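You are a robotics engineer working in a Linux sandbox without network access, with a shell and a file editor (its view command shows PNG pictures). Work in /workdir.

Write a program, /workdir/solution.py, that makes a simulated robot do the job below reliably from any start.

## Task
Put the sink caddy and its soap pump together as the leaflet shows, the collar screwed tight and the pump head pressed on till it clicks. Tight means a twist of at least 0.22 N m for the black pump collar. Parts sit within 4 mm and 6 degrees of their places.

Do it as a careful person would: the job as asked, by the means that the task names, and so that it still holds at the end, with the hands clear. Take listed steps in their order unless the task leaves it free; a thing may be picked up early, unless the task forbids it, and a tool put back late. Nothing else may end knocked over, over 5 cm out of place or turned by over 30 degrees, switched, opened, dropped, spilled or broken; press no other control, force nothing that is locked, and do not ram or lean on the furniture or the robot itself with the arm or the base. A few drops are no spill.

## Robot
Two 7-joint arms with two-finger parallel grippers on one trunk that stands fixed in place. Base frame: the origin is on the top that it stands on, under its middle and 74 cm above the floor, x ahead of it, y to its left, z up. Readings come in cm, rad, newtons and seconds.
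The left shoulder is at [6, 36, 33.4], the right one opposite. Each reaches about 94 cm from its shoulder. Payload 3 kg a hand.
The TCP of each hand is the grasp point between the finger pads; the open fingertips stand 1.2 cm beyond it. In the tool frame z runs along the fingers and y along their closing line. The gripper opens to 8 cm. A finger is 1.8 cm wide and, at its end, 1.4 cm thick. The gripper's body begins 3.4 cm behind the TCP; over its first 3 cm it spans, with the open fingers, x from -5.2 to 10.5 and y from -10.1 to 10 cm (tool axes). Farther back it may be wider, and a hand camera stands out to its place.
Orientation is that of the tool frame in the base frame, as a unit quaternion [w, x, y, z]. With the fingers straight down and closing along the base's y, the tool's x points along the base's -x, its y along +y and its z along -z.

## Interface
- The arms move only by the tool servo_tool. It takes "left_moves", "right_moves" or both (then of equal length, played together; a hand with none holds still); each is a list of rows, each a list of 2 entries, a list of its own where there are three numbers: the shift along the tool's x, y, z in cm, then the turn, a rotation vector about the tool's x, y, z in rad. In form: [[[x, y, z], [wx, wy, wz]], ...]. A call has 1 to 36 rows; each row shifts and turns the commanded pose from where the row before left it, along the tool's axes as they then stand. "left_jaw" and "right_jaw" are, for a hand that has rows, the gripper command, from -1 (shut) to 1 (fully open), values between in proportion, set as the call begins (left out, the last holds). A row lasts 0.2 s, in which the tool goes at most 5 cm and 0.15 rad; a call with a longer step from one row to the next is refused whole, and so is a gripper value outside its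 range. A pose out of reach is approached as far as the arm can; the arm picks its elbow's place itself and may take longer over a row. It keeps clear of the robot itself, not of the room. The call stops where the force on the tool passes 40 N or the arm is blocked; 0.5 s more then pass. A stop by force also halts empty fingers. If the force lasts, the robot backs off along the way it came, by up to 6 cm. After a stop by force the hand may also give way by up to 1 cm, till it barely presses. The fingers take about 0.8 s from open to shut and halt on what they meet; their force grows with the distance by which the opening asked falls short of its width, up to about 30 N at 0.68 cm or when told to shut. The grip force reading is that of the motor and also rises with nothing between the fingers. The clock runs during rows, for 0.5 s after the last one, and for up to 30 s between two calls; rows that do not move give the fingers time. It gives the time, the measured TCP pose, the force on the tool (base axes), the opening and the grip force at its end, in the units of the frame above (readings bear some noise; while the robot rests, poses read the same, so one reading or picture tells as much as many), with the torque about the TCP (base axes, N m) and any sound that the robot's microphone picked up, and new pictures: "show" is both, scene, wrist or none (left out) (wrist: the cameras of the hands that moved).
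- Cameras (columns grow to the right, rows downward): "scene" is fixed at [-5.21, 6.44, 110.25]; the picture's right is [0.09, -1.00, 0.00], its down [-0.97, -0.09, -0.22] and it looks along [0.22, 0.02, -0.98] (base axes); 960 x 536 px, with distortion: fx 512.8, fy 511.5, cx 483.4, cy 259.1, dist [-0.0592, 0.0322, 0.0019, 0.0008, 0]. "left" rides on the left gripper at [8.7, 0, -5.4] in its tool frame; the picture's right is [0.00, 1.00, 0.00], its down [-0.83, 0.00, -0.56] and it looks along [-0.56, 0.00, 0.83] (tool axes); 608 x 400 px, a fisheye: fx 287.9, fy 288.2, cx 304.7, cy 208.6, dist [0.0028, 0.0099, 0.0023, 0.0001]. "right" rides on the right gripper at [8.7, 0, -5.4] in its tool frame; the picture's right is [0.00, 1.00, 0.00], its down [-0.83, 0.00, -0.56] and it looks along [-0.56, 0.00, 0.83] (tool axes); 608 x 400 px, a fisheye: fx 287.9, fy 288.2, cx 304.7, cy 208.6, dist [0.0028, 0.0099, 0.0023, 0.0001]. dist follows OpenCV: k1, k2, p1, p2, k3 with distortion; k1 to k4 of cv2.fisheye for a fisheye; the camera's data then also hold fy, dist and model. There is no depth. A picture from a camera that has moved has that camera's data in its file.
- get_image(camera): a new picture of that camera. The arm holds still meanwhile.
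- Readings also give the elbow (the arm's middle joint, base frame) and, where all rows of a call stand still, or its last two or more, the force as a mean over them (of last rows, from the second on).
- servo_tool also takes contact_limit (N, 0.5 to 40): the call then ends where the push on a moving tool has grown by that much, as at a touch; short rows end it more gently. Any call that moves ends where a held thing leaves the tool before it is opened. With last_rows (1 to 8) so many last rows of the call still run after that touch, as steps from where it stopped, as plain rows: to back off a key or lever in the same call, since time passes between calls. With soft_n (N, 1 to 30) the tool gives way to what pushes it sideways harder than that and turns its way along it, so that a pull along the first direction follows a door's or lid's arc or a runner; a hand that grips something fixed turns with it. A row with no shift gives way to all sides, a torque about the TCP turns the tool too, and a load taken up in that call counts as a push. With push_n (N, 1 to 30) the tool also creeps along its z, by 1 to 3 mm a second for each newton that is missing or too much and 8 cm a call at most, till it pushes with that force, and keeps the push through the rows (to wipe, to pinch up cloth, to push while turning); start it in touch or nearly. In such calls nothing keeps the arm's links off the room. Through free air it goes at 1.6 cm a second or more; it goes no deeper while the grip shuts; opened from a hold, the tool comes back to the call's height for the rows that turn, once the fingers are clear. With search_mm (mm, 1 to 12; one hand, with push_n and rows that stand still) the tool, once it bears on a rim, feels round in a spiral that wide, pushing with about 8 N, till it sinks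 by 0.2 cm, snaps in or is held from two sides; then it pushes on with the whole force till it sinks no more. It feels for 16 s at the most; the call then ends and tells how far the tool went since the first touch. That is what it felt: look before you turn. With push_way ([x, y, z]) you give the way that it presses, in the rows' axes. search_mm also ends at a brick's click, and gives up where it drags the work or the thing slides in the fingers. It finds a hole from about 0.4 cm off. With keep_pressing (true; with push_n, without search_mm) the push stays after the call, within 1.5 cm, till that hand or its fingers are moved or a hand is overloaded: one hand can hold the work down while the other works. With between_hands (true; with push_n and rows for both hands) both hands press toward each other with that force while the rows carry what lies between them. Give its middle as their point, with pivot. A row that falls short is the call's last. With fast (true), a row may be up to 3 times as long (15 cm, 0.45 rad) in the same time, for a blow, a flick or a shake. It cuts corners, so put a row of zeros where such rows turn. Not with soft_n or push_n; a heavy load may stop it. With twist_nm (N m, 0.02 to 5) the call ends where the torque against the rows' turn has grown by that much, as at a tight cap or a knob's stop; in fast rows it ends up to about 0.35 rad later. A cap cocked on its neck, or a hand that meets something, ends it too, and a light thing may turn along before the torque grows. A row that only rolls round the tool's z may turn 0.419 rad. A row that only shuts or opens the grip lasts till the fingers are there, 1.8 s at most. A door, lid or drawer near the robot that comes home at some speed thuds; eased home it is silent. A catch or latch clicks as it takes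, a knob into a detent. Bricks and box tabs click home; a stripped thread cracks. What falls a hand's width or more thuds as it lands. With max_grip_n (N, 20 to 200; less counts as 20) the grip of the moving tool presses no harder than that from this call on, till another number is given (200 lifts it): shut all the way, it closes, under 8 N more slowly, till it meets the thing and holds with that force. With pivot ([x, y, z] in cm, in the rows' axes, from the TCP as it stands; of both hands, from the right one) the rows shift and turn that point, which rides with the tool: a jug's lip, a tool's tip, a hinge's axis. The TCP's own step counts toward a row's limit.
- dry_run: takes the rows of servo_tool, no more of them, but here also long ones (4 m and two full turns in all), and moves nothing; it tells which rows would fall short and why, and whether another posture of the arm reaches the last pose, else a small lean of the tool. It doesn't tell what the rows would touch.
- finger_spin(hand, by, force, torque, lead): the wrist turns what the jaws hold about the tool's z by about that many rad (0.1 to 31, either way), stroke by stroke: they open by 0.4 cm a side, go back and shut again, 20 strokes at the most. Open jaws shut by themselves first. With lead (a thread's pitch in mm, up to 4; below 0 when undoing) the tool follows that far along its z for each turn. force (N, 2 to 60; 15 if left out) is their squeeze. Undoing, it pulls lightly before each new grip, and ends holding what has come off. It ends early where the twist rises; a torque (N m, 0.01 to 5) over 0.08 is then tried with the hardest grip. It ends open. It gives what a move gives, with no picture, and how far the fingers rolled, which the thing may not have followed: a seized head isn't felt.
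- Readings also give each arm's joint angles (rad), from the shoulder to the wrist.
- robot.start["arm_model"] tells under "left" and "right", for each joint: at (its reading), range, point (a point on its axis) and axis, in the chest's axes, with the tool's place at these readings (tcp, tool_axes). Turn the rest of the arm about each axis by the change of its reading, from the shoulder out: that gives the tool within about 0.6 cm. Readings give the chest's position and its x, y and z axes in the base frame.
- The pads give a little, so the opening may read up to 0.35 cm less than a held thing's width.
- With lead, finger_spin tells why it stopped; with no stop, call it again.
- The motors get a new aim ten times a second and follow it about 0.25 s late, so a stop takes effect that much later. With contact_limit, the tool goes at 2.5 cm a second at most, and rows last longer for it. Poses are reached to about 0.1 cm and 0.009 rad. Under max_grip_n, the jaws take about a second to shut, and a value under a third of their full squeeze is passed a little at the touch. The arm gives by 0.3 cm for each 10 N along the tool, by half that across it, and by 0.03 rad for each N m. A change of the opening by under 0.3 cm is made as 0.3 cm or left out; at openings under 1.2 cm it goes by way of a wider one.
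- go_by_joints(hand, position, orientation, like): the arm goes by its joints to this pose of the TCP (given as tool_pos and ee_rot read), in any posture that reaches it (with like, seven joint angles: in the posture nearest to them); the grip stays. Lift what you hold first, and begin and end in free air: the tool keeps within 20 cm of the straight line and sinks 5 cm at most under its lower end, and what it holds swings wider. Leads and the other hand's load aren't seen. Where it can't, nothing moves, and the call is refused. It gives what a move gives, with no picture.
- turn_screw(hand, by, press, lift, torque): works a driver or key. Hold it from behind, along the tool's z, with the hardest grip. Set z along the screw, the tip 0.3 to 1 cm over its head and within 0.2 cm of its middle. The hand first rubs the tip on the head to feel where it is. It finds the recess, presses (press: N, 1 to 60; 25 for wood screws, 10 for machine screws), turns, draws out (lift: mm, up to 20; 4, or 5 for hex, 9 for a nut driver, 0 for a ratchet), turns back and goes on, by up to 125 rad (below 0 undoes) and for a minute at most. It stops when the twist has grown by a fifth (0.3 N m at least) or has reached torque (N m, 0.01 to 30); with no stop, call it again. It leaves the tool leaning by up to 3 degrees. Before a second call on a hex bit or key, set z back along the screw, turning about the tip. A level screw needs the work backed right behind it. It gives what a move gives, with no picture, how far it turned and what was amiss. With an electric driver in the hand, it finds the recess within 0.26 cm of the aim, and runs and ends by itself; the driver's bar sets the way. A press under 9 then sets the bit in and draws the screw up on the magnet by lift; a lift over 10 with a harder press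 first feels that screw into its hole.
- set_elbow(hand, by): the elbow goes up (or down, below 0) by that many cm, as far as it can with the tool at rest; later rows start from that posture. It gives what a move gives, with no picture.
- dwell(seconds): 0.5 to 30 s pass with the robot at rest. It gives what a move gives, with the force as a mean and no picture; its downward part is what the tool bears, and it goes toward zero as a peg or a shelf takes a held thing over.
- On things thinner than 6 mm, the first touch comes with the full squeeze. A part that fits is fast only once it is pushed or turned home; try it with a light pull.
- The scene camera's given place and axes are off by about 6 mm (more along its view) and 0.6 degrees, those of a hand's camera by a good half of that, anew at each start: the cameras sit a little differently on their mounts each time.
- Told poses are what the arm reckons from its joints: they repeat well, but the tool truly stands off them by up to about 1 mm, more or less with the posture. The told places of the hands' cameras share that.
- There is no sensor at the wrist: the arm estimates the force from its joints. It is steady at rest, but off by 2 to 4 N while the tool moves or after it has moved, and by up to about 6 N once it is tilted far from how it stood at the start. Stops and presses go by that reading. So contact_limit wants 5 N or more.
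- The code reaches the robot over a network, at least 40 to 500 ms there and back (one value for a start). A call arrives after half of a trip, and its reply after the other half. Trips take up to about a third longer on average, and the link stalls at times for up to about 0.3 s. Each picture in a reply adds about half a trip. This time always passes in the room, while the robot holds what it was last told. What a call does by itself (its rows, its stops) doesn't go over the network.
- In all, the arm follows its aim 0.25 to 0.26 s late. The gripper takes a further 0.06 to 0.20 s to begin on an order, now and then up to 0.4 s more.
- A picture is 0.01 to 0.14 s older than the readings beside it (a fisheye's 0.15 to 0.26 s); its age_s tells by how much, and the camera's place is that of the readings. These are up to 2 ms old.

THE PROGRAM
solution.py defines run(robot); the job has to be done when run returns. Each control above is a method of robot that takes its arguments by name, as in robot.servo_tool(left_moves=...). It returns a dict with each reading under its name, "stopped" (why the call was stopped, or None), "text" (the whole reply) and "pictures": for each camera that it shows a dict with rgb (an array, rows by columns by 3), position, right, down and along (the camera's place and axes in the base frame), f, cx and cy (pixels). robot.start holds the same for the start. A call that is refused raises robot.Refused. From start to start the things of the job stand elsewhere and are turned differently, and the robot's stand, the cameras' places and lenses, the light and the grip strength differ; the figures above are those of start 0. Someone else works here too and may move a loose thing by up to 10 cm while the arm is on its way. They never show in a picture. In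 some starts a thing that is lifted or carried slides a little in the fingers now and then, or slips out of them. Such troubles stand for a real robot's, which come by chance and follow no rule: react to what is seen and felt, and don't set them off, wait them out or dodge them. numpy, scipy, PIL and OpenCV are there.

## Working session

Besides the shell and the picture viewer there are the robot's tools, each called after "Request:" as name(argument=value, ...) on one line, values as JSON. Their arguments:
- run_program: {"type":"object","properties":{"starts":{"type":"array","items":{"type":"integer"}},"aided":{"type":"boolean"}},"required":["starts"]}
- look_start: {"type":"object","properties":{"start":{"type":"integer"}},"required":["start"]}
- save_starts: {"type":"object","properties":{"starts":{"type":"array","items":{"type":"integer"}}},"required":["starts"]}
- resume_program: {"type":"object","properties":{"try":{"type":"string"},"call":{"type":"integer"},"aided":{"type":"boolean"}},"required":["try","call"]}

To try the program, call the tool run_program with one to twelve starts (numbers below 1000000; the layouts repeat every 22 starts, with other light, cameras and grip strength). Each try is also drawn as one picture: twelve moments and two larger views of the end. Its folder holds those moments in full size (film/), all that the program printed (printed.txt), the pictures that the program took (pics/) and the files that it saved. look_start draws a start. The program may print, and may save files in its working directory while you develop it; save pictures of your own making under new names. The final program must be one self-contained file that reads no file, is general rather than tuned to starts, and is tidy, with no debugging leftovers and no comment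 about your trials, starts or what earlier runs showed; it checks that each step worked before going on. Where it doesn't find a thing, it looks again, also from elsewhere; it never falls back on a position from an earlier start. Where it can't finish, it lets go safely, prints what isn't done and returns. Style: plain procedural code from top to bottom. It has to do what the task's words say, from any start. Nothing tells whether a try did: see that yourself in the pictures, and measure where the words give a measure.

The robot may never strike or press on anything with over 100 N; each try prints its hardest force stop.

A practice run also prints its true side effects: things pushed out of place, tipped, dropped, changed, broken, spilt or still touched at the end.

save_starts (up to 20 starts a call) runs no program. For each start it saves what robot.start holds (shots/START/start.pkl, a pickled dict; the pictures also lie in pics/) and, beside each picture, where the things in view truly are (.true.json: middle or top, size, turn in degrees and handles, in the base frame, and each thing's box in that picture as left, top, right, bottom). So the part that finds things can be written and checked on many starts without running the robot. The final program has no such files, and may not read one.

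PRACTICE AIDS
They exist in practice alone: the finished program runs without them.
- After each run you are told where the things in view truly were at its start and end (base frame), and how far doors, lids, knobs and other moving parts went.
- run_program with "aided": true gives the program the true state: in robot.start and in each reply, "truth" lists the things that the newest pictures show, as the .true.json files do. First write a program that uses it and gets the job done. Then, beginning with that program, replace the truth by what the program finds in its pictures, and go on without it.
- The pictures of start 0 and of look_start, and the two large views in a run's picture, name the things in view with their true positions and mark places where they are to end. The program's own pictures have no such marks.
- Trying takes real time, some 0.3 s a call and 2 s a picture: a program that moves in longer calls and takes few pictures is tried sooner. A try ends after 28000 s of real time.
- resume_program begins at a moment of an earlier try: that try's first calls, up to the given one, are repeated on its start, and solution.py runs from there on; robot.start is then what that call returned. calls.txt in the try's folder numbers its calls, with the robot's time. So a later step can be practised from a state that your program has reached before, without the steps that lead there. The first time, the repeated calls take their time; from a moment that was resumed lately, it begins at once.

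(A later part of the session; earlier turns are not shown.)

```bash
cd /workdir; diff -r /tmp/src_030 src
```

```text
diff -r /tmp/src_030/70_plan.py src/70_plan.py
206,207c206,207
< def plan_push(thing, goal, way, far, heights, gap, off):
<     """How the foremost finger goes by far along the way and so pushes the thing to the goal.
---
> def plan_push(thing, goal, way, far, heights, off, gap, finger=0):
>     """How a finger goes by far along the way and so pushes the thing to the goal: the foremost one, or the edge of finger 1 or -1.
214c214,215
<     leans = [turn(Z * about * DEG)[:3, 0] * lean * DEG for about in range(0, 360, 45) for lean in ((10,) if gap else (10, 20, 27, 35, 45))]
---
>     tilts, yaws = ((10, 20, 30), (0, 180)) if finger else ((10,), (90, 270)) if gap else ((10, 20, 27, 35, 45), (0, 90, 180, 270))
>     leans = [turn(Z * about * DEG)[:3, 0] * lean * DEG for about in range(0, 360, 45) for lean in tilts]
216c217
<     for lean, yaw, height, aside in product([Z * 0] + leans, (90, 270) if gap else (0, 90, 180, 270), heights, (0, 0.7, -0.7)):
---
>     for lean, yaw, height, aside in product([Z * 0] + leans, yaws, heights, (0, 0.7, -0.7)):
218c219
<         across = np.sign(tool[:3, 1] @ way) * (gap / 2 + np.array([0, 1.45])) if gap else (-1.45, 1.45)
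---
>         across = (finger or np.sign(tool[:3, 1] @ way)) * (gap / 2 + np.array([0, 1.45])) if gap else (-1.45, 1.45)
diff -r /tmp/src_030/75_stock.py src/75_stock.py
21a22,32
> def snapshot(thing, views):
>     """The thing's pose and the views' nudges, which a fit moves together."""
>     return thing.pose, [view.nudge for view in views]
> 
> 
> def restore(thing, views, pose, nudged):
>     thing.pose = pose
>     for view, nudge in zip(views, nudged):
>         view.nudge = nudge
> 
> 
diff -r /tmp/src_030/80_handle.py src/80_handle.py
43c43,44
<     before, fits = thing.pose, [(0.3 * (thing.kind == 'ball'), thing.pose)]
---
>     before, nudged = snapshot(thing, views)
>     fits = [(0.3 * (thing.kind == 'ball'), (before, nudged))]
45c46,47
<     for thing.pose, reaches, handicap in ((before, (8, 5, 3, 2, 1.5), 0), (best_shift(thing, views, 0.7) @ before, (3, 2, 1.5), 0.1)):
---
>     for pose, reaches, handicap in ((before, (8, 5, 3, 2, 1.5), 0), (best_shift(thing, views, 0.7) @ before, (3, 2, 1.5), 0.1)):
>         restore(thing, views, pose, nudged)
47,48c49,50
<         fits.append((edge_support(thing, views)[0] - handicap, thing.pose))
<     thing.pose = max(fits, key=lambda entry: entry[0])[1]
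---
>         fits.append((edge_support(thing, views)[0] - handicap, snapshot(thing, views)))
>     restore(thing, views, *max(fits, key=lambda entry: entry[0])[1])
259,260c261,265
<     plans = [plan_push(thing, goal, way, far, heights, gap, off) for gap in (0, 8)]
<     plan = min(filter(None, plans), key=lambda plan: plan.cost, default=None)
---
>     for styles in (((0, 0), (8, 0)), ((8, 1), (8, -1))):
>         plans = [plan_push(thing, goal, way, far, heights, off, gap, finger) for gap, finger in styles]
>         plan = min(filter(None, plans), key=lambda plan: plan.cost, default=None)
>         if plan:
>             break
diff -r /tmp/src_030/85_places.py src/85_places.py
119,120c119,121
<     fits, lean = [], min(0.05, 0.15 / thing.shape.radius)
<     for thing.pose in likely_poses(thing, views) + [thing.pose]:
---
>     (before, nudged), fits, lean = snapshot(thing, views), [], min(0.05, 0.15 / thing.shape.radius)
>     for pose in likely_poses(thing, views) + [before]:
>         restore(thing, views, pose, nudged)
122,123c123,125
<         fits.append(((end_support(thing, views, Z, D['rl'] - 0.1) if name == 'rail' else belief(thing, views)) * (0.92 if fits else 1), thing.pose))
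<     thing.pose = max(fits, key=lambda entry: entry[0])[1]
---
>         support = end_support(thing, views, Z, D['rl'] - 0.1) if name == 'rail' else belief(thing, views)
>         fits.append((support * (0.92 if fits else 1), snapshot(thing, views)))
>     restore(thing, views, *max(fits, key=lambda entry: entry[0])[1])
170,171c172,173
<     twist, axis = turn_of(place @ inverse(thing.pose))[2], int(abs(offset[1]) > abs(offset[0]))
<     if abs(twist) > 4 * DEG and abs(offset[axis]) < 0.3:
---
>     twist = turn_of(place @ inverse(thing.pose))[2]
>     if abs(twist) > 4.8 * DEG and np.linalg.norm(offset[:2]) < 0.35:
173,176c175,180
<         return push(thing, turn_about(middle_of(thing) + left * end, Z * twist) @ thing.pose, ahead, 1.4, place[2, 3] + 0.6, off=-end)
<     way = (ahead, left)[axis] * -np.sign(offset[axis])
<     goal, heights = shift(way * (abs(offset[axis]) - 0.08 * (axis == 0))) @ thing.pose, place[2, 3] + np.array([0.6, 1.3, 1.9])
<     return np.linalg.norm(offset[:2]) > 0.27 and push(thing, goal, way, abs(offset[axis]) + 0.8, *heights)
---
>         return push(thing, turn_about(middle_of(thing) + left * end, Z * twist * 0.6) @ thing.pose, ahead, 1.4, place[2, 3] + 0.6, off=-end)
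>     for axis in np.argsort(-np.abs(offset[:2])) if np.linalg.norm(offset[:2]) > 0.27 else []:
>         way, far = (ahead, left)[axis] * -np.sign(offset[axis]), abs(offset[axis]) - 0.08 * (axis == 0)
>         if far > 0.1 and push(thing, shift(way * far) @ thing.pose, way, far + 0.8, *place[2, 3] + np.array([0.6, 1.3, 1.9])):
>             return True
>     return False
196,197c200,201
<     sunk, straight = (0.2, 3.5 * DEG) if thing.name == 'grid' else (0.35, 5.5 * DEG)
<     return np.linalg.norm(offset[:2]) < (0.36 if thing.name == 'stone' else 0.45) and abs(offset[2]) < sunk and angle < straight
---
>     sunk, straight = (0.2, 3.5 * DEG) if thing.name == 'grid' else (0.35, 6 * DEG)
>     return np.linalg.norm(offset[:2]) < 0.45 and abs(offset[2]) < sunk and angle < straight
diff -r /tmp/src_030/90_steps.py src/90_steps.py
253a254,255
>     if np.linalg.norm(misfit(thing)[0]) < 1:
>         return False
```

```bash
cd /workdir; cat src/90_steps.py
```

```text
# ---------------------------------------------------------------- the steps

def tighten_collar(collar):
    """Screw the collar down till the twist rises; one that binds before it is down is undone a little first."""
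    for attempt in range(4):
        place = place_of('collar')
        lowest = place[2, 3] + 2.65
        spot = [*collar.pose[:2, 3] * 0.5 + place[:2, 3] * 0.5, max(collar.pose[2, 3] + 2.3, lowest)]
        hand = come_down(plan_touch(np.array([[shift(spot) @ fingers_down(yaw * DEG)] for yaw in range(0, 360, 30)]), 5.5, 'collar'))
        park(OTHER[hand])
        tight = False
        for by in [-3.0] * (attempt > 0 and collar.pose[2, 3] > place[2, 3] + 0.35) + [6.3] * 6:
            take_in(world.robot.finger_spin(hand=hand, by=by, force=20, torque=0.3, lead=3.0 * np.sign(by)))
            world.aims[hand] = tool_now(hand)
            note('spin', tool_now(hand)[:3, 3], gap_now(hand), dev_text())  # DEV
            tight = by > 0 and 'rose to the torque' in world.reply['text']
            if tight:
                break
            if tool_now(hand)[2, 3] < lowest:
                servo(hand, [shift(Z * (lowest - tool_now(hand)[2, 3])) @ tool_now(hand)])
        set_jaws(hand, 6)
        glide(hand, [shift(Z * BACK_OFF) @ tool_now(hand)])
        offset, angle = fit_at_place(collar)
        if tight and abs(offset[2]) < 0.3 and angle < 6 * DEG:
            return
        if np.linalg.norm(offset) > 2:
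            break
    raise Trouble('the collar does not go tight')


def finish_head(head):
    """Press the head till it has clicked, and turn its spout to the front."""
    for _ in range(5):
        offset, _ = misfit(head)
        twist = turn_of(place_of('head') @ inverse(head.pose))[2]
        spot = moved(place_of('head'), Z * offset[2])
        if 'snap' not in world.heard and offset[2] > (0.3 if 'head' in world.built else 0.15):
            hand = come_down(plan_touch(np.array([[shift(spot + Z * 4.1) @ fingers_down(yaw * DEG)] for yaw in range(0, 360, 45)]), 0, 'head'))
            servo(hand, [shift(-Z * 2.2) @ world.aims[hand]], 0.1, contact_limit=28)
            note('pressed', world.reply['stopped'], force_now(hand), world.heard)  # DEV
        elif abs(twist) > 2.7 * DEG:
            yaw = turn_of(head.pose)[2]
            hand = come_down(plan_touch(np.array([[shift(spot + Z * 1.8) @ fingers_down(yaw + side)] for side in (0, np.pi)]), 4.2, 'head'))
            set_jaws(hand, 0)
            servo(hand, [turn_about(spot, Z * twist) @ world.aims[hand]], still=2)
            set_jaws(hand, 4.2)
        else:
            return
        glide(hand, [shift(Z * BACK_OFF) @ tool_now(hand)])
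        if np.linalg.norm(fit_at_place(head)[0]) > 1.3:
            break
    raise Trouble('the head does not sit right')


def went_through(rail, gate):
    """Feed the rail's tip through a post's hole; if it pushes the post along instead, it is drawn back."""
    seat, post, observer = seat_of('rail'), world.things[gate.targets[0]], OTHER[rail.hand]
    before = world.aims[rail.hand]
    free = slide(rail, seat, gate.depth - 1.5)
    view, fits = take_view(observer), []
    for push in (0, 0.5, 1.0, 1.5):
        pushed = variant(post, pose=shift(seat.way * push) @ post.pose)
        hole = moved(pushed.pose, Z * D['oz'])
        adjust([pushed], [view], [loosen([pushed], 'pose', hole, [0.1, 0.15, 0.02, 0.02, 0.02, 0.002])], (3, 2, 1.5))
        fits.append((edge_support(pushed, [view])[0], (moved(pushed.pose, Z * D['oz']) - moved(post.pose, Z * D['oz'])) @ seat.way))
    dev_fit('through', [post], [view], None, np.array(fits).ravel())  # DEV
    if free and max(fits)[1] < 0.8:
        return True
    servo(rail.hand, [shift(-seat.way * 0.6) @ before], 0.3)
    follow_base(glance(observer, middle_of(world.things['base']), from_bearing(0, 60), distances=(22, 28), ignore=['base']))
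    return False


def pass_gate(thing, gate, postures):
    """Line the held thing up and move it through the gate."""
    name = thing.name
    for _ in range(3):
        line_up(thing, seat_of, gate, postures)
        seat = seat_of(name)
        world.heard = ''
        if went_through(thing, gate) if name == 'rail' else slide(thing, seat, 0.8 if name == 'head' else earliness(thing, seat)):
            return
    thing.awkward = name in world.doubts
    world.doubts.append(name)
    raise Trouble(f'the {name} does not go in')


def withdraw(thing):
    """Draw a thing that is still held straight back, till it is clear of what it was going into."""
    hand, seat = thing.hand, seat_of(thing.name)
    far = seat.depth + 2 - (matched(thing, seat.pose) - pose_of(thing))[:3, 3] @ seat.way
    if far > 0 and gap_now(hand) > thing.width - 0.6:
        servo(hand, [shift(Z * 0.1 - seat.way * far) @ world.aims[hand]], 0.5)


def set_in(thing):
    """Take the held thing to its seat and let it go there."""
    hand, name = thing.hand, thing.name
    postures = bring(thing, seat_of)
    try:
        for gate in gates_of(name):
            pass_gate(thing, gate, postures)
    except Trouble:
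        withdraw(thing)
        raise
    seat = seat_of(name)
    if name == 'rail':
        for depth in (-POST_PLAY, -0.15):
            slide(thing, seat, depth)
        for post in seat.on:
            world.things[post].pose = matched(world.things[post], place_of(post))
    if name == 'head':
        servo(hand, [shift(-Z * 0.55) @ onto(thing, seat.pose)], 0.08, contact_limit=22)
        note('pressed', world.reply['stopped'], force_now(hand), world.heard, pose_of(thing)[:3, 3] - seat.pose[:3, 3])  # DEV
        servo(hand, [onto(thing, seat.pose) if 'snap' in world.heard else tool_now(hand)], 0.2)
    let_go(thing)


def room_at(spots, tree):
    """How far these spots are from the tree's points, the walls and the robot."""
    feet = [[-1, 0]] + [world.arms[hand].point[0, :2] for hand in HANDS]
    return np.min([tree.query(spots)[0], wall_room(spots) - 8, (cdist(spots[:, :2], feet) - [9, 14, 14]).min(axis=1)], axis=0)


def free_patches(thing):
    """Two places near the front of the base where the table has room for the thing."""
    spots = world.origin + square(36, 2)
    spots = spots[on_table(spots)]
    worth = np.minimum(room_at(spots + Z * 0.5, obstacles([thing.name])), thing.shape.radius + 7)
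    worth -= 0.15 * np.linalg.norm(spots - world.origin + X * 14, axis=1)
    first = spots[worth.argmax()]
    return first, spots[np.argmax(worth - 100 * (np.linalg.norm(spots - first, axis=1) < 12))]


def spare_seats(thing):
    """Seats on the free table, for each way in which the thing can rest."""
    for spot in free_patches(thing):
        for lying, count in ways_to_rest(thing):
            for yaw in (0, 90, 45, 135, 180, 270)[:(1, 6, 4, 4, 1)[count]]:
                pose = shift(spot) @ turn(Z * yaw * DEG) @ lying @ shift(-thing.shape.weight)
                yield make_seat(shift(Z * 0.1) @ settle(thing, pose), 0, early=0.4)


def put_down(thing):
    """Lower the held thing onto the free table, however it sits in the fingers, and let it go."""
    hand = thing.hand
    tools = np.array([shift(spot + Z * 1.5) @ fingers_down(yaw * DEG) for spot in free_patches(thing) for yaw in range(0, 360, 45)])
    chains = np.stack([shift(Z * (2 * thing.shape.radius + 2)) @ tools, tools], axis=1)
    way = best_chain(hand, chains, np.where(hand_room(tools, 8, around(hand)) > 0.1, 0.0, np.inf), around(hand))
    if not np.isfinite(way.cost):
        raise Trouble(f'there is no room to put the {thing.name} down')
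    make_way(hand, way.joints)
    travel(hand, way.chain[0], way.joints[0])
    servo(hand, [way.chain[1]], 0.3, contact_limit=7)
    thing.belief = 0.0
    let_go(thing)


def plan_ahead(thing, without=None):
    """A plan to take the thing to its seat once all that comes before it is built, and another thing is out of the way."""
    things = world.things
    world.things = {name: other for name, other in things.items() if name != without}
    for name in ORDER[:ORDER.index(thing.name)]:
        if name not in world.built:
            world.things[name] = variant(things[name], hand=None, pose=place_of(name))
    try:
        return plan_move(thing, seat_of(thing.name), setting_hands(thing.name), usual_grips(thing, 1))
    finally:
        world.things = things


def move_to(thing, seats):
    """Set the thing down in the first of these seats that it can be taken to; False if there is none."""
    choices = [] if thing.hand else all_grips(thing)
    for seat in seats:
        if thing.hand:
            chains, costs = place_options(thing, grip_of(thing), seat, make_scene([thing.name]))
            plan = np.isfinite(best_chain(thing.hand, chains, costs, around(thing.hand)).cost)
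        else:
            plan = plan_move(thing, seat, hands_for(middle_of(thing)), choices)
        if plan:
            note('aside', thing.name, seat.pose[:3, 3], seat.pose[:3, 2])  # DEV
            if not thing.hand:
                pick(thing, plan)
            bring(thing, lambda _: seat)
            servo(thing.hand, [shift(Z * earliness(thing, seat)) @ onto(thing, seat.pose)], 0.3, contact_limit=7)
            thing.belief = 0.0
            let_go(thing)
            return True
    return False


def set_aside(thing):
    """Set the thing down on the table, so that it can be taken from there to its seat; False if there is no way to."""
    return move_to(thing, islice((seat for seat in spare_seats(thing) if plan_ahead(variant(thing, hand=None, pose=seat.pose))), 6))


def resting_lean(thing, pose):
    """By what angle the thing is off upright, once it has fallen over from this pose."""
    for _ in range(5):
        pose = settle(thing, pose)
    return angle_between((pose @ alike(thing))[:, :3, 2], Z).min()


def roll_over(thing):
    """Let a thing that has fallen go aslant, so that it topples to rest nearer upright; False if there is no way to."""
    level = min(thing.pose[:3, :3].T, key=lambda axis: abs(axis[2]))
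    lean, tipped, seats = resting_lean(thing, thing.pose), [], []
    for angle, bearing in product((90, 80, 70, 62), (0, 90, 180, 270)):
        pose = turn(Z * (bearing * DEG - np.arctan2(level[1], level[0]))) @ thing.pose
        after = max(resting_lean(thing, turn(Y * (angle - less) * DEG) @ pose) for less in (0, 6))
        if after < lean - 60 * DEG:
            tipped.append((round(after), turn(Y * angle * DEG) @ pose))
    for spot, yaw, (_, pose) in product(free_patches(thing), (90, 270, 0, 180), sorted(tipped, key=lambda entry: entry[0])):
        pose = turn(Z * yaw * DEG) @ pose
        foot = np.append(moved(pose, thing.shape.weight)[:2], moved(pose, thing.shape.cloud)[:, 2].min() - 0.1)
        seats.append(make_seat(shift(spot - foot) @ pose, 0, early=0.6))
    return move_to(thing, seats[:40])


def clear_moves(thing, lift, lengths, yaws):
    """Level moves, in 16 stages, that the thing can make untouched when raised by lift, and how it then rests; the roomiest first."""
    scene, middle = make_scene([thing.name]), middle_of(thing)
    steps = np.array([turn(Z * bearing * DEG)[:3, 0] * far for bearing in range(0, 360, 20) for far in lengths])
    room = np.minimum(room_at(middle + steps, scene.others), thing.shape.radius + 7) - 0.1 * np.linalg.norm(steps, axis=1)
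    for yaw, step in product(yaws, steps[np.argsort(-room)[:30]]):
        moves = np.array([shift(step * part) @ turn_about(middle, Z * yaw * DEG * part) for part in np.linspace(0, 1, 17)])
        path = np.array([moved(move @ thing.pose, thing.rough.cloud) for move in moves]) + Z * lift
        free = scene.all.query(path, distance_upper_bound=0.5)[0].min(axis=1)
        if free[1:].min() >= min(0.35, free[0]) and on_table(path[-1]).all():
            yield moves, variant(thing, pose=settle(thing, moves[-1] @ thing.pose))


def drag(thing):
    """Take the thing by any grip and move it, barely lifted, to where it can be taken to its seat; False if there is no way to."""
    holds = reachable_grips(thing)
    ways = ((moves, there, plan_drag(thing, holds, moves)) for moves, there in clear_moves(thing, DRAG_LIFT, (6, 10, 14, 18), (0, 45, -45))
            if holds and np.ptp(ground(moved(there.pose, thing.rough.cloud))) == 0)
    for moves, there, plan in islice((way for way in ways if way[2]), 10):
        if plan_ahead(there):
            note('drag', thing.name, middle_of(there) - middle_of(thing), plan.hand, plan.cost, plan.pick.joints[1], plan.pick.joints[-2], there.pose)  # DEV
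            pick(thing, plan)
            servo(plan.hand, shift(Z * DRAG_LIFT) @ moves[4::4] @ plan.pick.chain[1], 1.0, contact_limit=9)
            drop = (settle(thing, pose_of(thing)) - pose_of(thing))[2, 3] + 0.1
            servo(plan.hand, [shift(Z * drop) @ world.aims[plan.hand]], 0.3, contact_limit=7)
            thing.belief = 0.0
            let_go(thing)
            return True
    return False


def shove(thing, enough):
    """Push the thing along to where it has more room, and where enough holds for it; False if there is no way to."""
    if np.linalg.norm(misfit(thing)[0]) < 1:
        return False
    heights = moved(thing.pose, thing.rough.cloud)[:, 2]
    heights = heights.min() + 0.4, min(heights.min() + 1.1, heights.max() - 0.4)
    for moves, there in clear_moves(thing, 0.45, (4, 8, 12), [0]):
        step = moves[-1, :3, 3]
        if enough(there) and push(thing, moves[-1] @ thing.pose, unit(step), np.linalg.norm(step) + 0.5, *heights):
            thing.belief = 0.0
            return True
    return False


def ease(thing):
    """Make the thing easier to take, by the gentlest means that will do; but first look at it from near."""
    if not thing.checked:
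        find(thing.name)
        return
    tree = cKDTree(moved(thing.pose, thing.rough.cloud))
    apart = {name: tree.query(middle_of(world.things[name]))[0] for name in ORDER[ORDER.index(thing.name) + 1:]}
    neighbours = [name for name in sorted(apart, key=apart.get) if apart[name] < 11]
    if resting_lean(thing, thing.pose) > (60 if thing.kind == 'head' else 135) * DEG:
        eased = roll_over(thing)
    else:
        eased = (any(plan_ahead(thing, name) and set_aside(located(name)) for name in neighbours)
                 or (HOLDS[thing.kind][0] <= 2 and drag(thing)) or set_aside(thing) or shove(thing, plan_ahead))
    if not (eased or shove(thing, bool) or any(set_aside(located(name)) for name in neighbours)):
        thing.belief = 0.0
        raise Trouble(f'there is no way to grip the {thing.name}')


def located(name):
    return find(name) if world.things[name].belief < 0.25 else world.things[name]


def advance(thing):
    """Take the thing to its seat or, if that can't be done in one go, to where it is easier to take."""
    if not thing.hand:
        thing = located(thing.name)
        plan = plan_move(thing, seat_of(thing.name), setting_hands(thing.name), usual_grips(thing, 3))
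        note('plan', thing.name, plan and (plan.hand, round(plan.cost, 1), plan.grip.pose[:3, 3], plan.grip.pose[:3, 2], plan.pick.joints[0]))  # DEV
        if plan is None:
            return ease(thing)
        pick(thing, plan)
    if thing.belief > 0 and not thing.awkward:
        set_in(thing)
    elif thing.belief == 0 or not set_aside(thing):
        put_down(thing)


def free_up(name):
    """While the base is bare, move a thing off that could not be taken from beside it later; True if there is no need to."""
    offset = np.abs(moved(inverse(world.things['base'].pose), middle_of(world.things[name])))[:2] - [D['Bx'], D['By']]
    if offset.max() > 9 or plan_ahead(located(name)):
        return True
    ease(world.things[name])
    return False


def secure(name):
    """True if the thing is seen to be in its place, and has been made fast there."""
    thing = world.things[name]
    if not in_place(thing):
        return False
    if name == 'collar':
        tighten_collar(thing)
    if name == 'head':
        finish_head(thing)
    return True


def install(name):
    """Take the thing a step further; True once it is secure."""
    if secure(name):
        return True
    advance(world.things[name])
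    return False


def persist(work, name, tries):
    """Repeat the work on the thing till it is done, and go on after every trouble; False if it never is."""
    troubles = 0
    for _ in range(tries):
        try:
            for thing in [thing for hand in HANDS for thing in held_by(hand) if work is not install or thing.name != name]:
                put_down(thing)
            if troubles >= 3 and not world.things[name].hand:
                troubles = 0
                check_stock(name)
            if work(name):
                return True
        except (Trouble, ValueError, LookupError, world.robot.Refused) as trouble:
            print(f'{name}: {trouble}'[:90])
            note('TROUBLE', name, trouble, '' if isinstance(trouble, Trouble) else traceback.format_exc())  # DEV
            troubles += 1
            recover()
    return False


def build():
    if not world.built:  # DEV
        dev_mark('free')  # DEV
    for name in ORDER[1:]:
        if world.built:  # DEV
            break  # DEV
        persist(free_up, name, 5)
    for name in ORDER:
        if name in world.built:  # DEV
            continue  # DEV
        dev_mark(name)  # DEV
        if not persist(install, name, 16):
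            raise Trouble(f'the {name} does not get into its place')
        if name in PUMP[1:-1]:
            world.things[name].pose = matched(world.things[name], place_of(name))
        world.built.append(name)
    for name in EXPOSED:
        dev_mark('again ' + name)  # DEV
        if not (persist(secure, name, 3) or persist(install, name, 16)):
            world.built.remove(name)
            raise Trouble(f'the {name} has not stayed in its place')


def clear_hands():
    """Set down whatever is still held, and take both hands away from the work."""
    for hand in sorted(HANDS, key=lambda hand: (bool(held_by(hand)), tool_now(hand)[2, 3])):
        for _ in range(4):
            try:
                for thing in held_by(hand):
                    put_down(thing)
                park(hand)
            except Trouble:
                recover()


def run(robot):
    wake(robot)
    try:
        take_stock()
        build()
        print('The caddy and its pump are put together.')
    except Trouble as trouble:
        print(f"Giving up, as {trouble}. Not done: {', '.join(name for name in ORDER if name not in world.built)}.")
    clear_hands()
```

```bash
cd /workdir; cat src/80_handle.py
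```

```text
# ---------------------------------------------------------------- picking up and setting in

def grip_of(thing):
    """How the thing is held now."""
    return Record(pose=inverse(thing.pose), width=thing.width)


def matched(thing, pose):
    """Of the poses in which the thing looks as it does in this one, the one that is turned least from how it is now."""
    now, count = pose_of(thing), HOLDS[thing.kind][0]
    if thing.kind == 'ball':
        return shift(moved(pose, thing.shape.middle) - middle_of(thing)) @ now
    if count <= 4:
        return min(pose @ alike(thing), key=lambda other: np.linalg.norm(turn_of(other @ inverse(now))))
    pose = min(pose @ alike(thing)[::count], key=lambda other: angle_between(other[:3, 2], now[:3, 2]))
    now = turn(turn_between(now[:3, 2], pose[:3, 2])) @ now
    return shift((pose - now)[:3, 3]) @ now


def farthest(thing, one, other):
    """How far the thing's points are apart, at most, in two poses."""
    points = thing.shape.middle[None] if thing.kind == 'ball' else thing.rough.cloud
    return np.linalg.norm(moved(one, points) - moved(other, points), axis=1).max()


def onto(thing, pose):
    """The tool's pose that puts the held thing there."""
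    return matched(thing, pose) @ inverse(thing.pose)


def best_shift(thing, views, reach):
    """The level shift, within reach, that lays the thing's outline best on the views' edges."""
    offsets = square(reach, 0.1)
    scores = stroke_share(thing, views, offsets, with_neighbours([thing])) * (1 - 0.2 * np.linalg.norm(offsets, axis=1) / reach)
    return shift(offsets[scores.argmax()])


def confirm(thing, views):
    """Fit the thing in these views of it; it has to be about where it was thought to be.

    The ball mirrors the bare table, so that its outline may be too faint to improve on what is known."""
    prepare(thing, views)
    before, nudged = snapshot(thing, views)
    fits = [(0.3 * (thing.kind == 'ball'), (before, nudged))]
    spread = [0.4, 0.4, 0.06, 0.02, 0.02, 0.001 if HOLDS[thing.kind][0] > 4 and abs(thing.pose[2, 2]) > 0.7 else 0.1]
    for pose, reaches, handicap in ((before, (8, 5, 3, 2, 1.5), 0), (best_shift(thing, views, 0.7) @ before, (3, 2, 1.5), 0.1)):
        restore(thing, views, pose, nudged)
        adjust([thing], views, [loosen_thing(thing, spread)] + nudges(views, STEADY), reaches)
        fits.append((edge_support(thing, views)[0] - handicap, snapshot(thing, views)))
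    restore(thing, views, *max(fits, key=lambda entry: entry[0])[1])
    if thing.kind == 'post':
        find_hole(thing, views, 25)
    seen = belief(thing, views)
    dev_fit('confirm', [thing], views, None, seen, thing.belief, np.array([fit[0] for fit in fits]))  # DEV
    if seen < (0.12 if thing.kind == 'ball' else np.clip(0.55 * thing.belief, 0.2, 0.38)):
        thing.pose, thing.belief = before, 0.0
        raise Trouble(f'the {thing.name} is not where it was')
    if farthest(thing, thing.pose, before) > 1:
        raise Trouble(f'the {thing.name} lies differently')


def pick(thing, plan):
    """Take the thing as planned and lift it."""
    hand, grip, views = plan.hand, plan.grip, []
    thing.pose = thing.pose @ plan.turn
    make_way(hand, plan.pick.joints)
    set_jaws(hand, max(grip.open, gap_now(hand)))
    travel(hand, plan.pick.chain[0], plan.pick.joints[0])
    set_jaws(hand, grip.open)
    for back in (2.5, 0):
        views.append(take_view(hand))
        confirm(thing, views[-2:])
        glide(hand, [thing.pose @ grip.pose @ shift(-Z * back)], 0.8 if back else 0.4, contact_limit=9)
    set_jaws(hand, 0)
    note('gripped', thing.name, gap_now(hand), grip.width, force_now(hand))  # DEV
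    if abs(gap_now(hand) - grip.width + 0.12) > 0.35:
        set_jaws(hand, grip.open)
        world.troubles.append((hand, world.aims[hand]))
        thing.belief = 0.0
        raise Trouble(f'the {thing.name} was not gripped')
    off = inverse(tool_now(hand)) @ thing.pose @ grip.pose
    thing.pose = shift(off[:3, 3] * [1, 0, 1]) @ turn(turn_of(off) * Y) @ inverse(grip.pose)
    thing.hand, thing.width, thing.taken, thing.awkward = hand, gap_now(hand) + 0.12, thing.pose, False
    lift = plan.pick.chain[2] @ inverse(plan.pick.chain[1])
    glide(hand, [shift(Z * 1.0) @ world.aims[hand], lift @ world.aims[hand]])
    check_held(thing)


def check_held(thing):
    if gap_now(thing.hand) < thing.width - 0.6:
        raise Trouble(f'the {thing.name} slipped out')


def in_hand_spread(thing):
    return [0.1, 0.04, 0.1, 0.015, 0.06, 0.06 if thing.kind == 'head' else 0.015]


def possible_slides(thing, views):
    """Shifts after which the thing is still between the pads, but for those that these views could hardly show."""
    slides = square(1.8, 0.15)[:, [0, 2, 1]]
    points = moved(thing.taken, thing.shape.cloud)
    touching = points[np.abs(points[:, 1]) > thing.width / 2 - 0.15][:, ::2]
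    ray = unit(world.lenses[thing.hand][:3, 3])
    possible = np.abs(slides @ ray) < 1.6 * np.abs(slides @ np.cross(ray, Y)) + (0.8 if len(views) > 1 else 0.05)
    if len(touching):
        possible &= cdist(-slides[:, ::2], touching - [0, 0.2], 'chebyshev').min(axis=1) < 0.8
    return np.vstack([np.zeros(3), slides[possible]])


def fit_in_hand(thing, views, angles):
    """Fit the held thing from the likeliest of its slides and of these turns between the pads."""
    tool, free, slides, tries = tool_now(thing.hand), variant(thing, hand=None), possible_slides(thing, views), []
    prepare(free, views)
    for angle in angles:
        free.pose = tool @ turn(Y * angle) @ thing.taken
        scores = stroke_share(free, views, slides @ tool[:3, :3].T, with_neighbours([free]))
        scores *= (1 - 0.05 * np.linalg.norm(slides, axis=1) - 0.2 * abs(angle))
        tries.append((scores.max(), shift(slides[scores.argmax()]) @ turn(Y * angle) @ thing.taken))
    fits, starts = [], [thing.taken]
    for pose in [thing.pose] + [pose for _, pose in sorted(tries, key=lambda entry: -entry[0])[:2]]:
        if all(farthest(thing, pose, other) > 0.3 for other in starts):
            starts.append(pose)
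    for thing.pose in starts:
        adjust([thing], views, [loosen_thing(thing, in_hand_spread(thing))], (5, 3, 2))
        change = thing.pose @ inverse(thing.taken)
        handicap = 0.07 + 0.03 * np.linalg.norm(change[:3, 3]) + 0.3 * min(0.5, abs(turn_of(change)[1]))
        fits.append((np.mean([edge_support(thing, [view])[0] for view in views]) - handicap * bool(fits), thing.pose))
    thing.pose = max(fits, key=lambda entry: entry[0])[1]
    note('in hand', thing.name, edge_support(thing, views)[0], *[(round(s, 2), moved(p, thing.shape.middle) - moved(thing.taken, thing.shape.middle), round(turn_of(p @ inverse(thing.taken))[1] / DEG)) for s, p in fits])  # DEV
    return edge_support(thing, views)[0]


def find_in_hand(thing, views):
    """Find how the thing sits between the fingers, where it may have slid or turned since it was taken."""
    check_held(thing)
    step = min(0.14, 0.6 / np.linalg.norm(moved(thing.taken, thing.rough.cloud), axis=1).max())
    support = fit_in_hand(thing, views, [0] if thing.kind == 'ball' else np.arange(-6, 7) * step)
    if support < 0.3 and thing.kind != 'ball':
        support = fit_in_hand(thing, views, np.arange(-1.2, 1.2, step))
    if support < 0.24 and world.doubts.count(thing.name) < 2:
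        world.doubts.append(thing.name)
        thing.belief = 0.0
        raise Trouble(f'it is not clear how the {thing.name} is held')


def bring(thing, seat_of):
    """Carry the held thing to just before its seat; the arm's postures for setting it in are returned."""
    hand = thing.hand
    for there in (False, True):
        view = take_view(hand)
        find_in_hand(thing, [view])
        if there:
            follow_base([view])
        seat = seat_of(thing.name)
        for graze in (0, 0.17):
            chains, costs = place_options(thing, grip_of(thing), seat, make_scene([thing.name], seat.on), graze)
            costs += 3 * there * np.linalg.norm(turn_of(chains[:, 0] @ inverse(tool_now(hand))), axis=1)
            place = best_chain(hand, chains, costs, around(hand), 48, graze)
            if np.isfinite(place.cost):
                break
        else:
            thing.awkward = True
            raise Trouble(f'the {thing.name} cannot be set in as it is held')
        make_way(hand, place.joints)
        if there and np.abs(place.joints[0] - joints_now(hand)).max() < 0.6 and np.abs(place.chain[0] - tool_now(hand)).max() < 2.5:
            glide(hand, [place.chain[0]], contact_limit=9)
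        else:
            travel(hand, place.chain[0], place.joints[0])
    return place.joints


def measure(thing, targets, point, views):
    """Fit the held thing and, round the point, the things that it is to go into; these move as one."""
    lean = {'post': 0.015, 'base': 0.0005}.get(targets[0].kind, 0.002)
    loose = [loosen(targets, 'pose', point, [0.1, 0.1, 0.02, lean, lean, 0.003]),
             *nudges([view for view in views if view.hand != thing.hand], UNSURE)]
    adjust(targets, views, loose, (10, 6), point)
    find_in_hand(thing, views)
    adjust([thing, *targets], views, loose + [loosen_thing(thing, in_hand_spread(thing))], (4, 3, 2, 1.5), point)
    dev_fit('both', [thing, *targets], views, point)  # DEV


def line_up(thing, seat_of, gate, postures):
    """Hold the thing just before the gate, in line with it as both hands' cameras see it.

    A rail that is through one post would bind there if it were pressed down or aside; so it is held high, and aimed by
    turning it about that post's hole."""
    hand, observer = thing.hand, OTHER[thing.hand]
    seat = seat_of(thing.name)
    glide(hand, [shift(Z * 0.12 * bool(gate.passed) - seat.way * (gate.depth + 1.1)) @ onto(thing, seat.pose)], 0.6, contact_limit=8)
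    point = moved(seat.pose, Z * gate.height) - seat.way * gate.depth
    ray = point - (tool_now(hand) @ world.lenses[hand])[:3, 3]
    sides = [(from_front(70), 0.5), (from_front(15), 0.5)] if thing.kind == 'rail' else [(from_aside(ray), 1.8)]
    views = [view for cost_of, content in sides
             for view in glance(observer, point, cost_of, ignore=[thing.name, *seat.on], others=postures, content=content)]
    for again in range(4):
        measure(thing, [world.things[name] for name in gate.targets], point, [take_view(hand), *views])
        seat = seat_of(thing.name)
        goal = shift(-seat.way * (gate.depth + 0.5)) @ onto(thing, seat.pose)
        tip = moved(pose_of(thing), Z * gate.height)
        miss = moved(goal @ thing.pose, Z * gate.height) - tip
        note('miss', thing.name, miss)  # DEV
        if gate.passed:
            hole, ahead = moved(world.things[gate.passed].pose, Z * D['oz']), seat.way * (miss @ seat.way)
            goal = shift(ahead) @ turn_about(hole, turn_between(tip - hole, tip + miss - ahead - hole)) @ world.aims[hand]
        elif again and thing.kind == 'rail':
            goal = shift(miss) @ world.aims[hand]
        glide(hand, [goal], 0.3, contact_limit=8)
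        if np.linalg.norm(np.cross(miss, seat.way)) < gate.slack:
            return
        views = views[:-1] + [take_view(observer)] if views else []


def slide(thing, seat, depth):
    """Move the held thing on till it is depth cm from its seat, feeling for the hole if it meets a rim; False if it sticks.

    A collar that is nearly down may have caught its thread, and would take the bottle along if it were drawn back."""
    hand, laid = thing.hand, thing.kind in ('grid', 'stone')
    ahead = (onto(thing, seat.pose) - world.aims[hand])[:3, 3] @ seat.way - depth
    tool = shift(seat.way * ahead) @ world.aims[hand]
    stop = servo(hand, [tool], 0.15 if ahead < 5 else 0.3, contact_limit=7)
    short = (tool - tool_now(hand))[:3, 3] @ seat.way
    note('slid', thing.name, stop, 'short', short, force_now(hand), (tool_now(hand) - tool)[:3, 3])  # DEV
    check_held(thing)
    if short > (0.45 if thing.kind == 'collar' else 0.3) and seat.way[2] < -0.9 and not laid:
        servo(hand, [], still=2, push_n=10, search_mm=4, push_way=(seat.way @ tool_now(hand)[:3, :3]).tolist())
        short = (tool - tool_now(hand))[:3, 3] @ seat.way
        note('searched', world.reply['stopped'], 'short', short, force_now(hand), (tool_now(hand) - tool)[:3, 3], dev_text())  # DEV
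        check_held(thing)
    return short < (1.0 if thing.kind == 'collar' else 0.7 if laid else 0.3)


def earliness(thing, seat):
    """How far before its seat the held thing has to be let go, for the hand to keep clear."""
    earlies = np.arange(0, seat.early + 0.01, 0.1)
    tools = [shift(-seat.way * early) @ onto(thing, seat.pose) for early in earlies]
    room = np.min([hand_room(tools, gap, around(thing.hand)) for gap in (thing.width, min(8, thing.width + 1))], axis=0)
    return earlies[np.argmax(np.minimum(room, 0.08))]


def let_go(thing):
    hand = thing.hand
    thing.hand, thing.pose = None, pose_of(thing)
    set_jaws(hand, min(8, thing.width + 1.0))
    glide(hand, [world.aims[hand] @ shift(-Z * 2), world.aims[hand] @ shift(-Z * BACK_OFF)])


def come_down(way):
    """Bring the hand to where its work, as planned by plan_touch, begins."""
    if way is None:
        raise Trouble('no hand gets there')
    make_way(way.hand, way.joints)
    travel(way.hand, way.chain[0], way.joints[0])
    set_jaws(way.hand, way.gap)
    glide(way.hand, [way.chain[1]], 0.6, contact_limit=9)
    return way.hand


def push(thing, goal, way, far, *heights, off=0.0):
    """Push the thing to the goal with the fingertips; False if no hand gets at it."""
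    for styles in (((0, 0), (8, 0)), ((8, 1), (8, -1))):
        plans = [plan_push(thing, goal, way, far, heights, off, gap, finger) for gap, finger in styles]
        plan = min(filter(None, plans), key=lambda plan: plan.cost, default=None)
        if plan:
            break
    if plan:
        hand = come_down(plan)
        thing.pose = goal
        servo(hand, plan.chain[-1:], 0.15, still=2, contact_limit=7)
        note('pushed', thing.name, hand, plan.gap, way, far, plan.chain[-1][:3, 2], world.reply['stopped'], force_now(hand), (tool_now(hand) - plan.chain[-1])[:3, 3])  # DEV
        clear = shift(-way * 0.4) @ world.aims[hand]
        glide(hand, [clear, clear @ shift(-Z * 6)])
    return bool(plan)


def recover():
    """After a trouble: note what has been lost, and draw empty hands back from things."""
    world.floor = world.lowest
    for hand in HANDS:
        servo(hand, [], still=1)
        for thing in held_by(hand):
            if gap_now(hand) < thing.width - 0.6:
                thing.hand, thing.pose, thing.belief = None, pose_of(thing), 0.0
                set_jaws(hand, min(8, thing.width + 1))
                del world.troubles[-1:]
        ways = [world.aims[hand], world.aims[hand] @ shift(-Z * 5), shift(Z * 5) @ world.aims[hand]]
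        room = hand_room(ways, gap_now(hand), around(hand), load_of(hand))
        if not held_by(hand) and room[0] < 2 and room[1:].max() > room[0]:
            servo(hand, [ways[1 if room[1] > room[2] - 1 else 2]], 1.0, contact_limit=12)
```

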